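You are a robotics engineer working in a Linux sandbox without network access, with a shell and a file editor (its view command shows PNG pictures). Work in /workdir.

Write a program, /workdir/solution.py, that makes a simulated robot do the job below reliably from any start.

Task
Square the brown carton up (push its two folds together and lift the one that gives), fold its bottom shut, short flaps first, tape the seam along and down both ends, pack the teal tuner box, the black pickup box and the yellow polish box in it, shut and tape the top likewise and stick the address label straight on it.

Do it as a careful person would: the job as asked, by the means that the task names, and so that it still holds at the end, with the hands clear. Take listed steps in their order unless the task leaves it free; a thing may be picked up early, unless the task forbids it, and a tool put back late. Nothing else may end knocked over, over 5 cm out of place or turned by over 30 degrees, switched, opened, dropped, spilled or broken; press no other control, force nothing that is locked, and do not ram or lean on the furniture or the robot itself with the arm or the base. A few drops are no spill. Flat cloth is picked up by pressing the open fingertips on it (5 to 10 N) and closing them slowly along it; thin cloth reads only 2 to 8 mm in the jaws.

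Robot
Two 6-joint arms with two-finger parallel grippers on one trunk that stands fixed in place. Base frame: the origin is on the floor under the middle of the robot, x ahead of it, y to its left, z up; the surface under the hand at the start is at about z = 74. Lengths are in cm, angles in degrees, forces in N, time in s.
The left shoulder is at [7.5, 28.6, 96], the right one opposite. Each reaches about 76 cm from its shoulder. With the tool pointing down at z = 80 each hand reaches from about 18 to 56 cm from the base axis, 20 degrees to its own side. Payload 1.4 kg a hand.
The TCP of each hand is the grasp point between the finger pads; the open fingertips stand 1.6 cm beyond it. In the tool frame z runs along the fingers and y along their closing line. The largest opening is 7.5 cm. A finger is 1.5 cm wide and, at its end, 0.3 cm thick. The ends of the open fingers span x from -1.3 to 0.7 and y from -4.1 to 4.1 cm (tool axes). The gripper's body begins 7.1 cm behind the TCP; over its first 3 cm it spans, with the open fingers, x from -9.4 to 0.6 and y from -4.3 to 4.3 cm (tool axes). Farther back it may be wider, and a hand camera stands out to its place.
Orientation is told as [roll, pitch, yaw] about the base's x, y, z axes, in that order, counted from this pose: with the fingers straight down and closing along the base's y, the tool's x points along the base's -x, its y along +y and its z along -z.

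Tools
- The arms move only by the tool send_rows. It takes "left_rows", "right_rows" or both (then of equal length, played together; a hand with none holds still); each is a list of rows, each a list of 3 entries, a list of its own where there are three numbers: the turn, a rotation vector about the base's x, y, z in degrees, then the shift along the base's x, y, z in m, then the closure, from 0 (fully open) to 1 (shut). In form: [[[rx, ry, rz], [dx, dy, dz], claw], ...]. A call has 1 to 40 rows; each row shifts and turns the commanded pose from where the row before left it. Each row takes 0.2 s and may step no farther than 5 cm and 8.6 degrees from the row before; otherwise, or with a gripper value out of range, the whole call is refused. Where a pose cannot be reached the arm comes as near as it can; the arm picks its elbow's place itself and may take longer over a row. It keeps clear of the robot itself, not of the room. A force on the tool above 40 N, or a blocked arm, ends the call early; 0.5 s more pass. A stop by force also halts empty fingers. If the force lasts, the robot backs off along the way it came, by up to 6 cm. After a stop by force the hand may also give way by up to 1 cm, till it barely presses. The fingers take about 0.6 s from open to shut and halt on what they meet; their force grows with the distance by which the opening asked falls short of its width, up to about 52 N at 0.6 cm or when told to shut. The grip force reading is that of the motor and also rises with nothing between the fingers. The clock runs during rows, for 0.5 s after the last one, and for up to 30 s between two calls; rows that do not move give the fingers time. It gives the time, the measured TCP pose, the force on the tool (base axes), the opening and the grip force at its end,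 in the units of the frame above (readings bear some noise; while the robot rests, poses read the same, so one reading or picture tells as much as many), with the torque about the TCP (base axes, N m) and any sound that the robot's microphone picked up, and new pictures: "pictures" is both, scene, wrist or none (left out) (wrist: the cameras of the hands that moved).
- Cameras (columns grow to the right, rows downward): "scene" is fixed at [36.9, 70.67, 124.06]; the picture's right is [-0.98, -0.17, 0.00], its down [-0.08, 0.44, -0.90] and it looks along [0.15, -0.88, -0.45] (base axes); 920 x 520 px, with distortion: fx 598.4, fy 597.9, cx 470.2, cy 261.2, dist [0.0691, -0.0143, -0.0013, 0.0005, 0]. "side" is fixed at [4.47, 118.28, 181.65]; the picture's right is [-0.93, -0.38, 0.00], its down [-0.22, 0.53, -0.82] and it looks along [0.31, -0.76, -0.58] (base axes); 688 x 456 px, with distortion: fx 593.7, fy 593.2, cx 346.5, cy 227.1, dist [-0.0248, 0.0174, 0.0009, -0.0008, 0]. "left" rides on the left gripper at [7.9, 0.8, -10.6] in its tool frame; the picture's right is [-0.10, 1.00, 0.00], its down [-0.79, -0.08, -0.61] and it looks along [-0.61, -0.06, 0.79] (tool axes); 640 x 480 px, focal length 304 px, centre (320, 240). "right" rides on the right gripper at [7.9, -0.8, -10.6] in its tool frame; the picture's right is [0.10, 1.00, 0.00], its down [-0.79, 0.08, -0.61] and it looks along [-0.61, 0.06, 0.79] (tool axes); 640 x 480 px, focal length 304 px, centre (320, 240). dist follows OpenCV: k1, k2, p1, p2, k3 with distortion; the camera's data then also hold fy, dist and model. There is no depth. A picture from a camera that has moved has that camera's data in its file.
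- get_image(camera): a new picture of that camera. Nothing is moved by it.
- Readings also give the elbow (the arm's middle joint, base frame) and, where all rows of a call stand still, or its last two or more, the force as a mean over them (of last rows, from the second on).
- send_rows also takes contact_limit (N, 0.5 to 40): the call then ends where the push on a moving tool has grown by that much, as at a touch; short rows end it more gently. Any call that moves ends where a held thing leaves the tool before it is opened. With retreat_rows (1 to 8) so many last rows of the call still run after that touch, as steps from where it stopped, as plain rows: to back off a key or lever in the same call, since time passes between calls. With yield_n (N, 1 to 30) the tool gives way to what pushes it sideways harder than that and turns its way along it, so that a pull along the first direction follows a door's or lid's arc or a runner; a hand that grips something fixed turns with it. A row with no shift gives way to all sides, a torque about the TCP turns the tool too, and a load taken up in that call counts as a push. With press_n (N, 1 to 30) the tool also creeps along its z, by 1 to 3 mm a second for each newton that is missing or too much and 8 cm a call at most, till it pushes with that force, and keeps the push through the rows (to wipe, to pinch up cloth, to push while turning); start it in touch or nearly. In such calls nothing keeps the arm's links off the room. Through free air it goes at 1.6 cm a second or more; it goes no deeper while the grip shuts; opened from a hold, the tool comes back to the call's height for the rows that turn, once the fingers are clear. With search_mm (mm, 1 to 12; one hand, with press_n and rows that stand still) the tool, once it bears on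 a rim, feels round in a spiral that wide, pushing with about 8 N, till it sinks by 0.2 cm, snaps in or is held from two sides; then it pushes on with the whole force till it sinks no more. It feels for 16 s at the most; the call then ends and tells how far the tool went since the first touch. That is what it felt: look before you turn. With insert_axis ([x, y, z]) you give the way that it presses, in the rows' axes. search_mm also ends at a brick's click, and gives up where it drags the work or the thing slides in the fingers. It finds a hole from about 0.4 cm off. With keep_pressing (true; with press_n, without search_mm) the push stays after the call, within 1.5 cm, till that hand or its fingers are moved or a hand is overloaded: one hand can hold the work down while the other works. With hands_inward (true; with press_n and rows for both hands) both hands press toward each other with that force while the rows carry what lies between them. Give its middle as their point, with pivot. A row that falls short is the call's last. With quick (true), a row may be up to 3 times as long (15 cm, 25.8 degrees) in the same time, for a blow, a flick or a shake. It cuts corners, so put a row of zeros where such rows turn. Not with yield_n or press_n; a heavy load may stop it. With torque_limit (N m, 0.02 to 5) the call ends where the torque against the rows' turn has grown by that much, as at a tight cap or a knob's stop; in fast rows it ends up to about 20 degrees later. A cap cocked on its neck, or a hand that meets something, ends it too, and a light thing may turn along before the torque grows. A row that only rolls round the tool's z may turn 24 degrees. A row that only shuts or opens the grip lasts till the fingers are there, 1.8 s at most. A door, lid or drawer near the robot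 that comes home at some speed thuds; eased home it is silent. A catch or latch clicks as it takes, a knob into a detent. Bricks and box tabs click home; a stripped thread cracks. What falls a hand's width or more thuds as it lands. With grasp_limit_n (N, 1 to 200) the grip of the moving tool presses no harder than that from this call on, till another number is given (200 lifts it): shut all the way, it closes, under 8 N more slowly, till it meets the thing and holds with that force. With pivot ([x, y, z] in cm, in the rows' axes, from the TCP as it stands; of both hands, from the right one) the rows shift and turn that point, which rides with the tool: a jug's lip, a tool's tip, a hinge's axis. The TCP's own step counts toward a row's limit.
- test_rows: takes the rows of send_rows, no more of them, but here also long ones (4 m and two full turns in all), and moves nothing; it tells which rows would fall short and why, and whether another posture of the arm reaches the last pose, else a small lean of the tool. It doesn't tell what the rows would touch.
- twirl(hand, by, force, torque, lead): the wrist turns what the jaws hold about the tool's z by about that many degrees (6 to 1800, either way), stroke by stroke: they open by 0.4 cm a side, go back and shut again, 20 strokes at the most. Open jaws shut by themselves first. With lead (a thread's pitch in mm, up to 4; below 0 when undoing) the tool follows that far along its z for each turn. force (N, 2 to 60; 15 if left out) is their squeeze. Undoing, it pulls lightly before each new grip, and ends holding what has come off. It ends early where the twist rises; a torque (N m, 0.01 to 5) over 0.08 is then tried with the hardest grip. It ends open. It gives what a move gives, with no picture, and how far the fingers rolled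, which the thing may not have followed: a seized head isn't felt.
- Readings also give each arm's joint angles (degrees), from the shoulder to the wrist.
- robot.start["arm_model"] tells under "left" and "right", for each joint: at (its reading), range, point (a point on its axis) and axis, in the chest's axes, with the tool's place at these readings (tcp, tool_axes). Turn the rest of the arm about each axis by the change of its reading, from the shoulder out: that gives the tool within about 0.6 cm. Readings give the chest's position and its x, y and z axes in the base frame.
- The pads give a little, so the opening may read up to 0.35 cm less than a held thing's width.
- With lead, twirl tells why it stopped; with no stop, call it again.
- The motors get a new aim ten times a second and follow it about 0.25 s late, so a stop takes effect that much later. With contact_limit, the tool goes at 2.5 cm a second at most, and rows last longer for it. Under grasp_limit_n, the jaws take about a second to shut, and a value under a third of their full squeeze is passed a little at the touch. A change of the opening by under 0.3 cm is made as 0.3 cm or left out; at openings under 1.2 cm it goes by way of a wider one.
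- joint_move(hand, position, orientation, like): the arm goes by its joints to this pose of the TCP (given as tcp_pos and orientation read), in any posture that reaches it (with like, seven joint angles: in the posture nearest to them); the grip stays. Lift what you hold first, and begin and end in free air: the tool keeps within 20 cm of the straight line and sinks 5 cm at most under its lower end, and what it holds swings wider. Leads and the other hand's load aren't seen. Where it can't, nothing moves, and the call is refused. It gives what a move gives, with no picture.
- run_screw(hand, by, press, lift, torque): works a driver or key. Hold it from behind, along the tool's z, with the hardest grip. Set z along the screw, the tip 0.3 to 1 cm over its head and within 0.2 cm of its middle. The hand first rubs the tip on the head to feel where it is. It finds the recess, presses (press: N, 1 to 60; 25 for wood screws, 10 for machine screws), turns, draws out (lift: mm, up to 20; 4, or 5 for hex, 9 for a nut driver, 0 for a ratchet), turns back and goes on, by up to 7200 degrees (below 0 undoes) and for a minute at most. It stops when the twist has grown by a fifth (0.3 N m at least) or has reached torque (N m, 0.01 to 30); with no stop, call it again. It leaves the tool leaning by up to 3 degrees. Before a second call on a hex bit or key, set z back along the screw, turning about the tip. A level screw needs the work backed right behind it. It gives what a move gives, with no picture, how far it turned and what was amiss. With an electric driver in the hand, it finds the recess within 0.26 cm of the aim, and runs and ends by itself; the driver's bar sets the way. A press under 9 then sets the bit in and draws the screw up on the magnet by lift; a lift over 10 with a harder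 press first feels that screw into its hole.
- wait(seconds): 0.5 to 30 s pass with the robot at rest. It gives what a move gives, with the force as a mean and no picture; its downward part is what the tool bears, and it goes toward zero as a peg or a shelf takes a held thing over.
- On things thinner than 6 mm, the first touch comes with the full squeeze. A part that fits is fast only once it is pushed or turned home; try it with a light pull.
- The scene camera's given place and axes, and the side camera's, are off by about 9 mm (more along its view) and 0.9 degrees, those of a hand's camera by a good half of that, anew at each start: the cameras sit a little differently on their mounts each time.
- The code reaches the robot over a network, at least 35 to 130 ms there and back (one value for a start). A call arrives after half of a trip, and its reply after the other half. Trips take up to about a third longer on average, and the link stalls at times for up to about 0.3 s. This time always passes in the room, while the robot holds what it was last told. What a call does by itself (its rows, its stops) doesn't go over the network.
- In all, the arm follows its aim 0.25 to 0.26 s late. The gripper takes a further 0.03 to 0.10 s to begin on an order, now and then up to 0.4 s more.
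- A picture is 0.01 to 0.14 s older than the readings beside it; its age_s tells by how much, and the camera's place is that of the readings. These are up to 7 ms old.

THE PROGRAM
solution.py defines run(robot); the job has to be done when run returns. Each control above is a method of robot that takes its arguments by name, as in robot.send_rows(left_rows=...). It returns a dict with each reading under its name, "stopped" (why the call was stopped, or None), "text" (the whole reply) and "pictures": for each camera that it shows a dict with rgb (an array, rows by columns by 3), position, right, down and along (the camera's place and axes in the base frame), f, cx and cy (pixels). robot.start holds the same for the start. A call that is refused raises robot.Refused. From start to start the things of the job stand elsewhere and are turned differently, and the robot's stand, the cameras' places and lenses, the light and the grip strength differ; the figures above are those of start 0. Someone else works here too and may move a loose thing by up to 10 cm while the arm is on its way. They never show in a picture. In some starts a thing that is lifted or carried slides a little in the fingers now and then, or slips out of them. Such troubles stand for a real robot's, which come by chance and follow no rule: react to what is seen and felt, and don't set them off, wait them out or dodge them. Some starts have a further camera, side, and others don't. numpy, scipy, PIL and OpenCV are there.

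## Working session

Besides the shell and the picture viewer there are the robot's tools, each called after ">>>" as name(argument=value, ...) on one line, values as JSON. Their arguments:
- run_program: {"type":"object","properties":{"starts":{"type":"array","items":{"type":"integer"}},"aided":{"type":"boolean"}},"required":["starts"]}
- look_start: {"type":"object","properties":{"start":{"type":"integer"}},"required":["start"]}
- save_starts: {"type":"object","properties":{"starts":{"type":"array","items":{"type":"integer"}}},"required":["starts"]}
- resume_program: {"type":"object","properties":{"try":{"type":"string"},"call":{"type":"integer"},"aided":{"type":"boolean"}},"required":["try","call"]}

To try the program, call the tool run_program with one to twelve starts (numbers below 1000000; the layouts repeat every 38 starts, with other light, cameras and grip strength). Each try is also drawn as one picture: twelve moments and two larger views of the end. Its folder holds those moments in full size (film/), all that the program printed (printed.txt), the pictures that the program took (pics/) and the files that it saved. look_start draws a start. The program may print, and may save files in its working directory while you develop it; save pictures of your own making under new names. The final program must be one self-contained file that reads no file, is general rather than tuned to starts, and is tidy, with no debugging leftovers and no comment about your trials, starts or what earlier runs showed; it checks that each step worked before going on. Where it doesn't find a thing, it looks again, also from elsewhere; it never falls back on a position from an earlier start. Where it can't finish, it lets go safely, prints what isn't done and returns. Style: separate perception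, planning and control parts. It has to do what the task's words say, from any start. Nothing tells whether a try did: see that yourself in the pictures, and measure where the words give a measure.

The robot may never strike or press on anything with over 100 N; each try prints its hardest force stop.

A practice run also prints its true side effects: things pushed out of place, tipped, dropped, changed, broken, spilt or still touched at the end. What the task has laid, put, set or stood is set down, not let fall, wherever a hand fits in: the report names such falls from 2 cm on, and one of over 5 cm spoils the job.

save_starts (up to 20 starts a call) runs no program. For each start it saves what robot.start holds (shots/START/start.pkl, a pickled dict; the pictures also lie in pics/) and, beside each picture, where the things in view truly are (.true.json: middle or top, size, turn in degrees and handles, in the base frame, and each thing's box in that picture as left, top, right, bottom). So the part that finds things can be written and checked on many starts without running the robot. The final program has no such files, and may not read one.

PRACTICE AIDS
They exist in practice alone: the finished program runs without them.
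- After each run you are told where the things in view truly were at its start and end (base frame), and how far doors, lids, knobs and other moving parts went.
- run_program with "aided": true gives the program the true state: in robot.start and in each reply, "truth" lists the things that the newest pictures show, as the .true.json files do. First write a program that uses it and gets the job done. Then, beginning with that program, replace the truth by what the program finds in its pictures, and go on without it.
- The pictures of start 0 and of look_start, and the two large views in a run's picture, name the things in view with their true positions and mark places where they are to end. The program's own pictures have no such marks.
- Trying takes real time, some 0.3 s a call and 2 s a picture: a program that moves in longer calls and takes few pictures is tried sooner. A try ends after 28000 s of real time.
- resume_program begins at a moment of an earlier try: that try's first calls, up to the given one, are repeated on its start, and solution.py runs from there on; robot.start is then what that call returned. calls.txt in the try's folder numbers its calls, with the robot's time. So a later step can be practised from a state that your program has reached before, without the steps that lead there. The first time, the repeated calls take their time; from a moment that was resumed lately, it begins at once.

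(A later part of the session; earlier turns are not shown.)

```bash
cd /workdir; ls; cat b.sh; wc -l src/*.py exp/*.py
```

```text
__pycache__
b.sh
build.sh
dev.py
exp
last.sh
lg.sh
mock.py
mont.py
pics
runs
shots
solution.py
src
start0
tools_summary.py
#!/bin/bash
cd /workdir; ./build.sh src/a_kin.py src/b_body.py src/c_calib.py src/d_things.py src/f_plan.py src/f2_*.py src/g_ctl.py src/x_dev.py "$@"
  158 src/a_kin.py
   65 src/b_body.py
  201 src/c_calib.py
   41 src/d_things.py
   39 src/f2_flaps.py
  143 src/f_plan.py
  142 src/g_ctl.py
   74 src/x_dev.py
  110 exp/ctl0.py
   15 exp/e1.py
   13 exp/e10.py
   47 exp/e11.py
   20 exp/e12.py
   22 exp/e13.py
   23 exp/e14.py
   28 exp/e15.py
   28 exp/e16.py
   20 exp/e17.py
   31 exp/e18.py
   17 exp/e2.py
   10 exp/e20.py
   14 exp/e21.py
   22 exp/e22.py
    5 exp/e23.py
    4 exp/e24.py
   14 exp/e25.py
   13 exp/e26.py
   19 exp/e27.py
   51 exp/e28.py
   20 exp/e3.py
   20 exp/e4.py
   20 exp/e5.py
   43 exp/e6.py
   16 exp/e7.py
   32 exp/e8.py
   23 exp/e9.py
   23 exp/flipsearch.py
   25 exp/gunsearch.py
   29 exp/lib1.py
   20 exp/lib2.py
   60 exp/lib3.py
   53 exp/lib4.py
 1773 total
```

```bash
cd /workdir; cat src/a_kin.py src/b_body.py src/d_things.py
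```

```text
import itertools
import math
import numpy as np
import cv2
from scipy.spatial.distance import cdist
from scipy.spatial.transform import Rotation
from scipy.optimize import least_squares

# ---------------------------------------------------------------- geometry

X, Y, Z = np.eye(3)
TABLE_Z = 74.0
TOOL_DOWN = np.diag([-1.0, 1.0, -1.0])


def vec(*values):
    return np.array(values, float)


def unit(v):
    return np.asarray(v, float) / np.linalg.norm(v)


def turn(axis, degrees):
    x, y, z = axis
    n = math.sqrt(x * x + y * y + z * z)
    x, y, z = x / n, y / n, z / n
    c, s = math.cos(math.radians(degrees)), math.sin(math.radians(degrees))
    k = 1 - c
    return np.array([[c + x * x * k, x * y * k - z * s, x * z * k + y * s],
                     [x * y * k + z * s, c + y * y * k, y * z * k - x * s],
                     [x * z * k - y * s, y * z * k + x * s, c + z * z * k]])


def rotvec(R):
    return Rotation.from_matrix(R).as_rotvec(degrees=True)


def from_rotvec(v):
    return Rotation.from_rotvec(v, degrees=True).as_matrix()


def from_rpy(rpy):
    return Rotation.from_euler("xyz", rpy, degrees=True).as_matrix() @ TOOL_DOWN


def to_rpy(R):
    return Rotation.from_matrix(R @ TOOL_DOWN).as_euler("xyz", degrees=True)


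def tool_axes(along, camera_side):
    """Tool orientation with the fingers along one direction and the camera toward another."""
    z = unit(along)
    x = unit(camera_side - z * np.dot(camera_side, z))
    return np.column_stack([x, np.cross(z, x), z])


def wrap(degrees, period=360.0):
    return (degrees + period / 2) % period - period / 2


class Pose:
    """A rigid frame: position in cm and rotation matrix."""

    def __init__(self, p=(0, 0, 0), R=None):
        self.p = np.array(p, float)
        self.R = np.eye(3) if R is None else np.array(R, float)

    def __matmul__(self, other):
        return Pose(self.p + self.R @ other.p, self.R @ other.R)

    def __call__(self, *points):
        pts = np.asarray(points[0] if len(points) == 1 else points, float)
        return pts @ self.R.T + self.p

    def inv(self):
        return Pose(-self.R.T @ self.p, self.R.T)

    def shifted(self, d):
        return Pose(self.p + d, self.R)

    def advanced(self, d):
        return Pose(self.p + self.R[:, 2] * d, self.R)

    def turned(self, axis, degrees, about=None):
        T = turn(axis, degrees)
        about = self.p if about is None else about
        return Pose(about + T @ (self.p - about), T @ self.R)

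    def toward(self, other, s):
        return Pose(self.p + s * (other.p - self.p), from_rotvec(s * rotvec(other.R @ self.R.T)) @ self.R)

    def gap(self, other):
        return np.linalg.norm(self.p - other.p), np.linalg.norm(rotvec(other.R @ self.R.T))

    @property
    def yaw(self):
        return math.degrees(math.atan2(self.R[1, 0], self.R[0, 0]))


# ---------------------------------------------------------------- arm kinematics

JOINT_LOW = vec(-148, -88, 2, -88, 2, -118)
JOINT_HIGH = vec(173, 118, 175, 88, 178, 118)
SHOULDER_OUT, SHOULDER_Z, UPPER_ARM, FOREARM, FOREARM_BEND, WRIST_LINK = 2.0, 96.0, 26.4, 25.22, 13.76, 7.4
WRIST_IN_TOOL = vec(-4.4, 0.0, -16.65)
SIDE = {"left": 1.0, "right": -1.0}


def arm_base(hand):
    return vec(6.0, 30.0 * SIDE[hand], SHOULDER_Z)


def arm_points(hand, q):
    """Shoulder, elbow, the two wrist joints and the tool pose at the joint angles q."""
    s = SIDE[hand]
    heading = turn(Z, -s * q[0])
    shoulder = arm_base(hand) + heading @ X * SHOULDER_OUT
    elbow = shoulder + heading @ turn(Y, q[1]) @ Z * UPPER_ARM
    wrist = elbow + heading @ turn(Y, q[1] + q[2] - FOREARM_BEND) @ Z * FOREARM
    link = heading @ turn(Y, q[1] + q[2] + q[3])
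    centre = wrist + link @ Z * WRIST_LINK
    R = link @ turn(X, -s * (q[4] - 90)) @ turn(Z, -s * q[5])
    return shoulder, elbow, wrist, centre, Pose(centre - R @ WRIST_IN_TOOL, R)


def forward(hand, q):
    return arm_points(hand, q)[-1]


def inverse(hand, pose):
    """Joint angles of the elbow-up posture for a tool pose, or None beyond the arm's length."""
    s = SIDE[hand]
    w = pose(WRIST_IN_TOOL) - arm_base(hand)
    azimuth = math.degrees(math.atan2(w[1], w[0]))
    local = turn(Z, -azimuth) @ pose.R
    pitch = math.degrees(math.atan2(local[0, 2], local[2, 2])) % 360
    rest = turn(Y, -pitch) @ local
    swing = math.degrees(math.atan2(-rest[1, 2], rest[2, 2]))
    roll = math.degrees(math.atan2(-rest[0, 1], rest[0, 0]))
    r = math.hypot(w[0], w[1]) - SHOULDER_OUT - WRIST_LINK * math.sin(math.radians(pitch))
    h = w[2] - WRIST_LINK * math.cos(math.radians(pitch))
    c = (r * r + h * h - UPPER_ARM ** 2 - FOREARM ** 2) / (2 * UPPER_ARM * FOREARM)
    if abs(c) > 1:
        return None
    bend = math.acos(c)
    q2 = math.degrees(math.atan2(r, h) - math.atan2(FOREARM * math.sin(bend), UPPER_ARM + FOREARM * c))
    q3 = math.degrees(bend) + FOREARM_BEND
    return vec(-s * azimuth, q2, q3, pitch - q2 - q3, 90 - s * swing, -s * roll)


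def joint_margin(hand, pose):
    """Degrees by which a pose stays inside the joint ranges (5 for each cm of reach left); negative beyond them."""
    q = inverse(hand, pose)
    if q is None:
        return -90.0
    stretch = 5 * (UPPER_ARM + FOREARM) * (1 - math.cos(math.radians(q[2] - FOREARM_BEND) / 2))
    return float(min((q - JOINT_LOW).min(), (JOINT_HIGH - q).min(), stretch))


# ---------------------------------------------------------------- the robot's shape

FINGER_PROFILE = vec((-6.6, -5.0, -3.5, -2.1, -0.8, 0.4, 1.6), (-9.5, -7.6, -5.6, -4.3, -3.0, -2.1, -1.3),
                     (2.4, 2.2, 1.6, 1.1, 0.63, 0.45, 0.25))
FINGER_SECTIONS = [(z, *(np.interp(z, FINGER_PROFILE[0], row) for row in FINGER_PROFILE[1:])) for z in np.linspace(1.6, -6.6, 12)]
FINGER_OUTLINE = np.array([(x, side * depth, z, side / 2) for z, low, thick in FINGER_SECTIONS
                           for x in np.linspace(low, 0.7, int(2.6 - low / 4)) for depth in (0.0, thick) for side in (-1, 1)])
HOUSING = np.array(
    [(x, y, z) for x in np.linspace(-9.4, 0.6, 9) for y in np.linspace(-4.3, 4.3, 8) for z in (-7.1, -8.6, -10.1)
     if abs(y) > 4 or abs(x + 4.4) > 4]
    + [(-4.4 + 3 * math.cos(a), 3 * math.sin(a), z) for a in np.arange(8) * math.pi / 4 for z in (-12.5, -15, -17.5, -20)]
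    + [(x, y, z) for x, z in ((9.6, -11.0), (8.3, -9.5), (8.3, -12.6), (6.8, -11.0)) for y in (-1.8, -0.6, 0.6, 1.8)]
    + [(x, 0.0, -11.0) for x in (1.8, 3.0, 4.2, 5.4)])
HAND_BULK = np.array([(-6.5, 0, -8.6, 4.6), (-2.0, 0, -8.6, 4.6), (-4.4, 0, -14, 3.5), (8.3, 0, -11, 2.3), (4, 0, -11, 2)])
FULL_GAP = 7.5
FINGERTIP = vec(-0.3, 0.0, 1.6)
FINGER_TAPER = np.maximum(1.0, 6.0 / (1.601 - FINGER_OUTLINE[:, 2]))


class Block:
    """An oriented box: the pose of its middle and its size."""

    def __init__(self, pose, size):
        self.pose = pose
        self.size = np.array(size, float)

    def corners(self):
        return self.pose(np.array(list(itertools.product((-0.5, 0.5), repeat=3))) * self.size)

    def distances(self, points):
        """Signed distances of points."""
        d = np.abs((points - self.pose.p) @ self.pose.R) - self.size / 2
        return np.sqrt((np.maximum(d, 0) ** 2).sum(axis=-1)) + np.minimum(d.max(axis=-1), 0)


class Posture:
    """An arm at given joint angles: its outline, and balls that fill it."""

    def __init__(self, hand, q, gap, load=None):
        self.hand, self.q = hand, q
        shoulder, elbow, wrist, centre, self.tool = arm_points(hand, q)
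        link = turn(Z, -SIDE[hand] * q[0]) @ turn(Y, q[1] + q[2] + q[3])
        links = np.array([(*centre, 3.3), (*(centre - link[:, 0] * 6.0), 3.3), (*wrist, 4.0)]
                         + [(*(wrist + (elbow - wrist) * t), 3.2) for t in (0.25, 0.5, 0.75, 1.0)])
        fingers = FINGER_OUTLINE[:, :3] + np.outer(FINGER_OUTLINE[:, 3], Y * gap)
        points = self.tool(np.vstack([fingers, HOUSING]))
        load = np.zeros((0, 4)) if load is None else load
        hand_balls, load = (np.column_stack([self.tool(b[:, :3]), b[:, 3]]) for b in (HAND_BULK, load))
        self.upper_arm = np.array([(*(shoulder + (elbow - shoulder) * t), 4.0) for t in np.linspace(-0.2, 1, 8)])
        self.outline = np.vstack([np.column_stack([points, np.zeros(len(points))]), links, load])
        self.front = np.vstack([np.column_stack([points[:len(fingers)], np.full(len(fingers), 0.1)]), hand_balls, load])
        self.bulk = np.vstack([self.front, links, self.upper_arm])


def ball_gap(some, others):
    return float((cdist(some[:, :3], others[:, :3]) - some[:, None, 3] - others[None, :, 3]).min())


def touch_pose(axes, point, direction, gap=0.0):
    """The tool pose at which the fingertips' foremost corner in a direction lies on a point, and that corner."""
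    corners = np.array([(x, y * (gap / 2 + 0.25), 1.6) for x in (-1.3, 0.7) for y in (-1, 1)])
    corner = corners[np.argmax(corners @ axes.T @ direction)]
    return Pose(point - axes @ FINGERTIP - direction * (direction @ axes @ (corner - FINGERTIP)), axes), corner


# ---------------------------------------------------------------- the things' shapes

CARD = 0.34
FLAP = 8.1
WALL_HALF = vec(11.17, 8.17)
HINGE_HEIGHT = (4.7, 5.1)
SHUT_HEIGHT = HINGE_HEIGHT[1] + CARD / 2
OPEN_HEIGHT = HINGE_HEIGHT[1] + FLAP


class Carton:
    """The squared carton. Its frame lies in the middle of the walls, x along the seam and z toward the upper end."""

    def __init__(self, pose):
        self.pose = pose

    def flap(self, axis, side, angle):
        """Frame on a flap's hinge, y along the flap and z out of its outer face. Axis 0 has the short flaps."""
        out = side * np.eye(3)[axis]
        along = math.cos(math.radians(angle)) * Z - math.sin(math.radians(angle)) * out
        across = np.cross(Z, out)
        return self.pose @ Pose(out * WALL_HALF[axis] + Z * HINGE_HEIGHT[axis], np.column_stack([across, along, np.cross(across, along)]))

    def flap_block(self, axis, side, angle):
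        return Block(self.flap(axis, side, angle) @ Pose((0, FLAP / 2, 0)), (2 * WALL_HALF[1 - axis] - CARD, FLAP, CARD))

    def blocks(self, short=0.0, long=0.0):
        """Walls and upper flaps, these folded in by the given angles (one for both, or one for each side)."""
        blocks = []
        for axis, angles in enumerate((short, long)):
            for side, angle in zip((1, -1), np.broadcast_to(angles, 2)):
                size = np.append(2 * WALL_HALF + CARD, OPEN_HEIGHT + HINGE_HEIGHT[axis])
                size[axis] = CARD
                middle = side * np.eye(3)[axis] * WALL_HALF[axis] + Z * (HINGE_HEIGHT[axis] - size[2] / 2)
                blocks += [Block(self.pose @ Pose(middle), size), self.flap_block(axis, side, angle)]
        return blocks

    def hull(self, below=OPEN_HEIGHT, above=OPEN_HEIGHT):
        return Block(self.pose @ Pose((0, 0, (above - below) / 2)), (*(2 * WALL_HALF + CARD), above + below))
```

```bash
cd /workdir; cat src/f_plan.py src/f2_flaps.py src/g_ctl.py
```

```text
# ---------------------------------------------------------------- planning: room for the arms

TOOL_TURNS = np.array([from_rotvec((a, b, 0)) @ turn(Z, roll) @ TOOL_DOWN for a in range(-84, 85, 14) for b in range(-84, 57, 14)
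                       for roll in range(-160, 161, 20) if math.hypot(a, b) < 86])


class Trouble(Exception):
    """A step could not be done."""


class Aim:
    """Where a tool is to be, with what force one of its points is to push there, and how wide its jaws stand."""

    def __init__(self, pose, push=(0, 0, 0), point=FINGERTIP, gap=None):
        self.pose, self.push, self.point, self.gap = pose, np.array(push, float), np.array(point, float), gap

    @classmethod
    def at(cls, place, axes, point=FINGERTIP, push=(0, 0, 0), gap=None):
        return cls(Pose(place - axes @ point, axes), push, point, gap)

    @property
    def place(self):
        return self.pose(self.point)

    def changed(self, **parts):
        return Aim(**{**vars(self), **parts})

    def away(self, shift):
        """The same aim, shifted and pushing on nothing."""
        return self.changed(pose=self.pose.shifted(shift), push=(0, 0, 0))

    def toward(self, other, s):
        def between(a, b):
            return a + s * (b - a)

        gap = other.gap if self.gap is None or other.gap is None else between(self.gap, other.gap)
        return Aim.at(between(self.place, other.place), self.pose.toward(other.pose, s).R, between(self.point, other.point),
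                      between(self.push, other.push), gap)

    def posture(self, hand, load=None):
        return Posture(hand, inverse(hand, self.pose), self.gap or 0.0, load)


class Room:
    """The obstacles round the arms, and free ways between them."""

    def __init__(self):
        self.blocks = {"shelf": Block(Pose((-2, 0, 86)), (37, 120, 7)), "trunk": Block(Pose((0, 0, 100)), (12, 12, 120)),
                       "table": Block(Pose((60, 0, TABLE_Z - 20)), (200, 200, 40))}
        self.random = np.random.default_rng(0)

    def clearance(self, posture, other=None, ignore=(), touched=()):
        """Least distance of an arm from the obstacles, itself and the other arm. Fingertips may meet touched blocks."""
        points, radii = posture.outline[:, :3], posture.outline[:, 3]
        gaps = [(block.distances(points) - radii).min() for name, block in self.blocks.items() if name not in ignore]
        for block in touched:
            distances = block.distances(points) - radii
            distances[:len(FINGER_TAPER)] = np.where(FINGER_TAPER > 10, 10, distances[:len(FINGER_TAPER)] * FINGER_TAPER)
            gaps.append(distances.min())
        gaps.append(ball_gap(posture.front, posture.upper_arm) - 1.5)
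        if other is not None:
            gaps.append(ball_gap(posture.bulk, other.bulk))
        return float(min(gaps))

    def ease(self, hand, aim, other=None, load=None, ignore=(), touched=()):
        """How well an arm takes an aim: its clearance in cm, or less where a joint nears its end."""
        reach = joint_margin(hand, aim.pose) / 5
        if reach < 0.6:
            return reach - 5
        room = self.clearance(aim.posture(hand, load), other, ignore, touched)
        return min(reach, room, 3.0) + 0.05 * min(reach, 7.0) + 0.05 * min(room, 6.0)

    def choose(self, hand, options, others=None, load=None, ignore=(), touched=None, least=0.8):
        """Of options (penalty, list of aims) the aims that the arm takes with most ease."""
        best, chosen = -math.inf, None
        for penalty, aims in options:
            worst = math.inf
            for k in sorted(range(len(aims)), key=lambda k: -abs(2 * k - len(aims))):
                other = others[k] if isinstance(others, list) else others
                worst = min(worst, self.ease(hand, aims[k], other, load, ignore, touched[k] if touched else ()))
                if worst - penalty <= best or worst < least:
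                    break
            else:
                best, chosen, self.last_ease = worst - penalty, aims, worst
        if chosen is None:
            raise Trouble(f"the {hand} hand has no room to work")
        return chosen

    def route(self, hand, start, goal, gap, other=None, load=None, ignore=()):
        """Joint angles of the corners of a free way from start to goal."""
        def room_at(q):
            return self.clearance(Posture(hand, q, gap, load), other, ignore)

        ends = [(q, room_at(q) - 0.2) for q in (start, goal)]

        def free(a, b):
            count = int(np.abs(b - a).max() / 3) + 1
            for k in sorted(range(1, count + 1), key=lambda k: -(k & -k)):
                q = a + (b - a) * k / count
                if room_at(q) < min([2.5] + [have + 0.08 * np.abs(q - end).max() for end, have in ends]):
                    return False
            return True

        if free(start, goal):
            return [goal]
        trees = [[(start, None)], [(goal, None)]]
        for attempt in range(1500):
            spread = 15 + attempt / 8
            target = start + (goal - start) * self.random.random() + self.random.normal(size=6) * spread
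            target = np.clip(target, np.maximum(JOINT_LOW + 4, (-90, -50, 30, -90, 0, -120)), np.minimum(JOINT_HIGH - 4, 130))
            joins = []
            for tree in trees:
                node = min(tree, key=lambda item: np.linalg.norm(item[0] - target))
                if not free(node[0], target):
                    target_near = node[0] + (target - node[0]) * 0.3
                    if free(node[0], target_near):
                        tree.append((target_near, node))
                    continue
                tree.append((target, node))
                joins.append(tree[-1])
            if len(joins) == 2:
                return self.shortened(self.branch(joins[0])[::-1] + self.branch(joins[1])[1:], free)[1:]
        raise Trouble(f"no free way for the {hand} arm")

    @staticmethod
    def branch(node):
        return [node[0]] + (Room.branch(node[1]) if node[1] else [])

    @staticmethod
    def shortened(way, free):
        for _ in range(5):
            k = 1
            while k < len(way) - 1:
                nearer = (2 * way[k] + way[k - 1] + way[k + 1]) / 4
                if free(way[k - 1], way[k + 1]):
                    del way[k]
                    continue
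                if free(way[k - 1], nearer) and free(nearer, way[k + 1]):
                    way[k] = nearer
                k += 1
        return way


# ---------------------------------------------------------------- planning: folding the flaps

CREASE_TORQUE = (23.0, 31.0)
SPAN_OFFSET = 2.4


def crease_force(axis, angle, reach):
    return CREASE_TORQUE[axis] / reach * min(1.0, angle / 20)


def fold_options(carton, axis, side, stations, offsets, drag=0.0):
    """Ways to fold a flap with the pad of the outer finger; stations are (angle, reach from the hinge, gap)."""
    upright = carton.flap(axis, side, 0)
    across, out = upright.R[:, 0], upright.R[:, 2]
    tilts = [(tilt, fade) for tilt in range(-48, 49, 12) for fade in (0, 0.004)[:1 + (abs(tilt) > 20)]]
    for offset, camera, (tilt, fade), lean, growth in itertools.product(offsets, (1, -1), tilts, (0, 12, 24, 36), (0, 0.15, 0.3)):
        aims = []
        for angle, reach, gap in stations:
            flap = carton.flap(axis, side, angle)
            axes = turn(across, lean + growth * angle) @ turn(out, tilt * (1 - fade * angle)) @ tool_axes(-Z, camera * across)
            outer = np.sign(axes[:, 1] @ out)
            corner = vec(-0.3 - np.sign(round(axes[2, 0], 3)), outer * (gap / 2 + 0.25 * (lean + (1 + growth) * angle > 90)), 1.6)
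            push = -(flap.R[:, 2] + flap.R[:, 1] * drag * math.cos(math.radians(angle))) * crease_force(axis, angle, reach)
            place = flap(0, reach, CARD / 2) + carton.pose.R[:, 1 - axis] * offset
            aims.append(Aim.at(place, axes, corner, push, gap))
        beside = aims[0].away(out * (aims[0].gap / 2 - 0.5))
        yield lean / 60 + growth / 2 + abs(tilt) / 150 + abs(offset - offsets[0]) / 10, [beside.away(Z * 3.5), beside] + aims


def span_aim(carton, angle, load=1.0):
    """The open left hand with one fingertip on the left short flap; at 90 degrees the other meets the right one."""
    flap = carton.flap(0, 1, angle)
    side = carton.pose.R[:, 1]
    axes = turn(carton.pose.R[:, 0], -28) @ tool_axes(-Z, side)
    corner = vec(0.7, FULL_GAP / 2, 1.6)
    reach = WALL_HALF[0] - FULL_GAP / 2
    return Aim.at(flap(SPAN_OFFSET, reach, CARD / 2), axes, corner, -flap.R[:, 2] * load * crease_force(0, angle, reach), FULL_GAP)


# ---------------------------------------------------------------- control: moving the arms

JOINT_STIFFNESS = vec(330, 380, 400, 18, 11.5, 11.5)
OTHER = {"left": "right", "right": "left"}
JOINT_LAG = vec(0.07, 0.12, 0.08, 0.33, 0.27, 0.32)
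JOINT_DROOP = vec(-0.07, 0.13, -0.02, -0.04, -0.05, -0.05)


class Arms:
    """Moves both arms in true coordinates, by way of their models."""

    def __init__(self, robot, room):
        self.robot, self.room, self.reply = robot, room, robot.start
        self.models = {hand: ArmModel(hand) for hand in SIDE}
        self.opening = {hand: self.gap(hand) for hand in SIDE}
        self.load = {hand: None for hand in SIDE}
        self.command, self.aim, self.trim, self.lag = {}, {}, {}, {}
        for hand in SIDE:
            self.rebase(hand)

    def rebase(self, hand):
        """Takes the place where an arm stands as its command."""
        self.command[hand] = Pose(self.reply[hand + "_tcp_pos"], from_rpy(self.reply[hand + "_orientation"]))
        self.aim[hand] = Aim(self.pose(hand), gap=self.opening[hand])
        self.trim[hand], self.lag[hand] = np.zeros(6), np.zeros(6)

    def recalibrate(self, models):
        self.models = models
        for hand in SIDE:
            self.aim[hand] = Aim(self.pose(hand), gap=self.opening[hand])

    def readings(self, hand):
        return np.delete(np.array(self.reply[hand + "_joint angles"], float), 2)

    def pose(self, hand):
        return self.models[hand].tool(self.readings(hand))

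    def gap(self, hand):
        return float(self.reply[hand + "_finger_gap"])

    def force(self, hand):
        return np.array(self.reply[hand + "_force"], float)

    def posture(self, hand):
        return Posture(hand, inverse(hand, self.pose(hand)), self.gap(hand), self.load[hand])

    def commands_for(self, hand, track):
        """The poses to command so that the soft, rubbing joints follow a list of aims."""
        commands, last = [self.command[hand]], self.models[hand].readings(self.aim[hand].pose)
        for aim in track:
            q = self.models[hand].readings(aim.pose)
            if q is None or last is None:
                raise Trouble(f"a place is out of the {hand} arm's reach")
            self.lag[hand], last = np.clip(self.lag[hand] + q - last, -JOINT_LAG, JOINT_LAG), q
            strain = np.degrees(joint_torques(hand, q, aim.push, forward(hand, q)(aim.point)) / JOINT_STIFFNESS)
            q = q + strain + self.lag[hand] + self.trim[hand] - JOINT_DROOP
            if min((q - JOINT_LOW).min(), (JOINT_HIGH - q).min()) < 0.5:
                raise Trouble(f"a place is out of the {hand} arm's reach")
            commands.append(forward(hand, q))
        return commands

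    def play(self, tracks, **options):
        """Plays lists of aims, one aim a row. Returns whether all rows ran."""
        commands = {hand: self.commands_for(hand, track) for hand, track in tracks.items()}
        rows = {hand: [] for hand in tracks}
        for k in range(len(next(iter(tracks.values())))):
            steps = {hand: (poses[k + 1].p - poses[k].p, rotvec(poses[k + 1].R @ poses[k].R.T)) for hand, poses in commands.items()}
            parts = int(max(max(np.linalg.norm(shift) / 4.8, np.linalg.norm(spin) / 8.3) for shift, spin in steps.values())) + 1
            for hand, (shift, spin) in steps.items():
                if tracks[hand][k].gap is not None:
                    self.opening[hand] = tracks[hand][k].gap
                claw = float(np.clip(1 - self.opening[hand] / FULL_GAP, 0, 1))
                rows[hand] += [[(spin / parts).tolist(), (shift / parts / 100).tolist(), claw]] * parts
        count = len(next(iter(rows.values())))
        calls = math.ceil(count / 40)
        for k in range(calls):
            part = slice(k * count // calls, (k + 1) * count // calls)
            self.reply = self.robot.send_rows(**{hand + "_rows": rows[hand][part] for hand in rows}, **options)
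            if self.reply["stopped"] or "out of reach" in self.reply["text"]:
                for hand in tracks:
                    self.opening[hand] = FULL_GAP * (1 - rows[hand][part][0][2])
                    self.rebase(hand)
                return False
        for hand, track in tracks.items():
            self.command[hand], self.aim[hand] = commands[hand][-1], track[-1].changed(gap=self.opening[hand])
        return True

    def move(self, goals, pace=2.5, rest=0, **options):
        """Moves along straight lines through a pose or aim, or a list of them, for each hand; pace is in cm a row."""
        goals = {hand: [g if isinstance(g, Aim) else Aim(g) for g in (goal if isinstance(goal, list) else [goal])]
                 for hand, goal in goals.items()}
        tracks = {hand: [self.aim[hand]] for hand in goals}
        for k in range(max(map(len, goals.values()))):
            legs = {hand: (tracks[hand][-1], aims[min(k, len(aims) - 1)]) for hand, aims in goals.items()}
            length = max(max(a.pose.gap(b.pose)[0], a.pose.gap(b.pose)[1] / 3, np.linalg.norm(a.push - b.push) / 5)
                         for a, b in legs.values())
            count = max(1, math.ceil(length / pace))
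            for hand, (a, b) in legs.items():
                tracks[hand] += [a.toward(b, (n + 1) / count) for n in range(count)]
        return self.play({hand: track[1:] + track[-1:] * rest for hand, track in tracks.items()}, **options)

    def grip(self, hand, gap, **options):
        return self.play({hand: [self.aim[hand].changed(gap=gap)] * 2}, **options)

    def travel(self, hand, goal, ignore=(), pace=4.0):
        """Takes one arm to an aim by a free way."""
        if joint_margin(hand, goal.pose) < 1:
            raise Trouble(f"a place is out of the {hand} arm's reach")
        for _ in range(2):
            way = [inverse(hand, self.aim[hand].pose)]
            way += self.room.route(hand, way[0], inverse(hand, goal.pose), max(self.gap(hand), goal.gap or 0),
                                   self.posture(OTHER[hand]), self.load[hand], ignore)
            track = []
            for a, b in zip(way, way[1:]):
                shift, spin = forward(hand, a).gap(forward(hand, b))
                count = math.ceil(max(shift * 1.1, spin / 1.9, np.abs(b - a).max() / 2) / pace + 0.01)
                track += [Aim(forward(hand, a + (b - a) * (n + 1) / count)) for n in range(count)]
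            track[len(track) // 3:] = [aim.changed(gap=goal.gap) for aim in track[len(track) // 3:]]
            self.trim[hand] = np.zeros(6)
            if self.play({hand: track + [goal]}):
                return
        raise Trouble(f"the {hand} arm was stopped on its way")

    def miss(self, hand):
        return self.pose(hand)(self.aim[hand].point) - self.aim[hand].place

    def settle(self, *hands, within=0.15):
        """Makes up for what is left of the joints' friction and of a load's weight, in free air."""
        for _ in range(3):
            off = [hand for hand in hands if np.linalg.norm(self.miss(hand)) > within]
            if not off:
                return
            for hand in off:
                miss = inverse(hand, self.aim[hand].pose) - inverse(hand, self.pose(hand))
                self.trim[hand] = np.clip(self.trim[hand] + 0.7 * miss, -3, 3)
            self.play({hand: [self.aim[hand]] for hand in off})

    def look(self, hand):
        picture = self.robot.get_image(camera=hand)["pictures"][hand]
        return View(hand, picture, self.readings(hand), self.models[hand])
```

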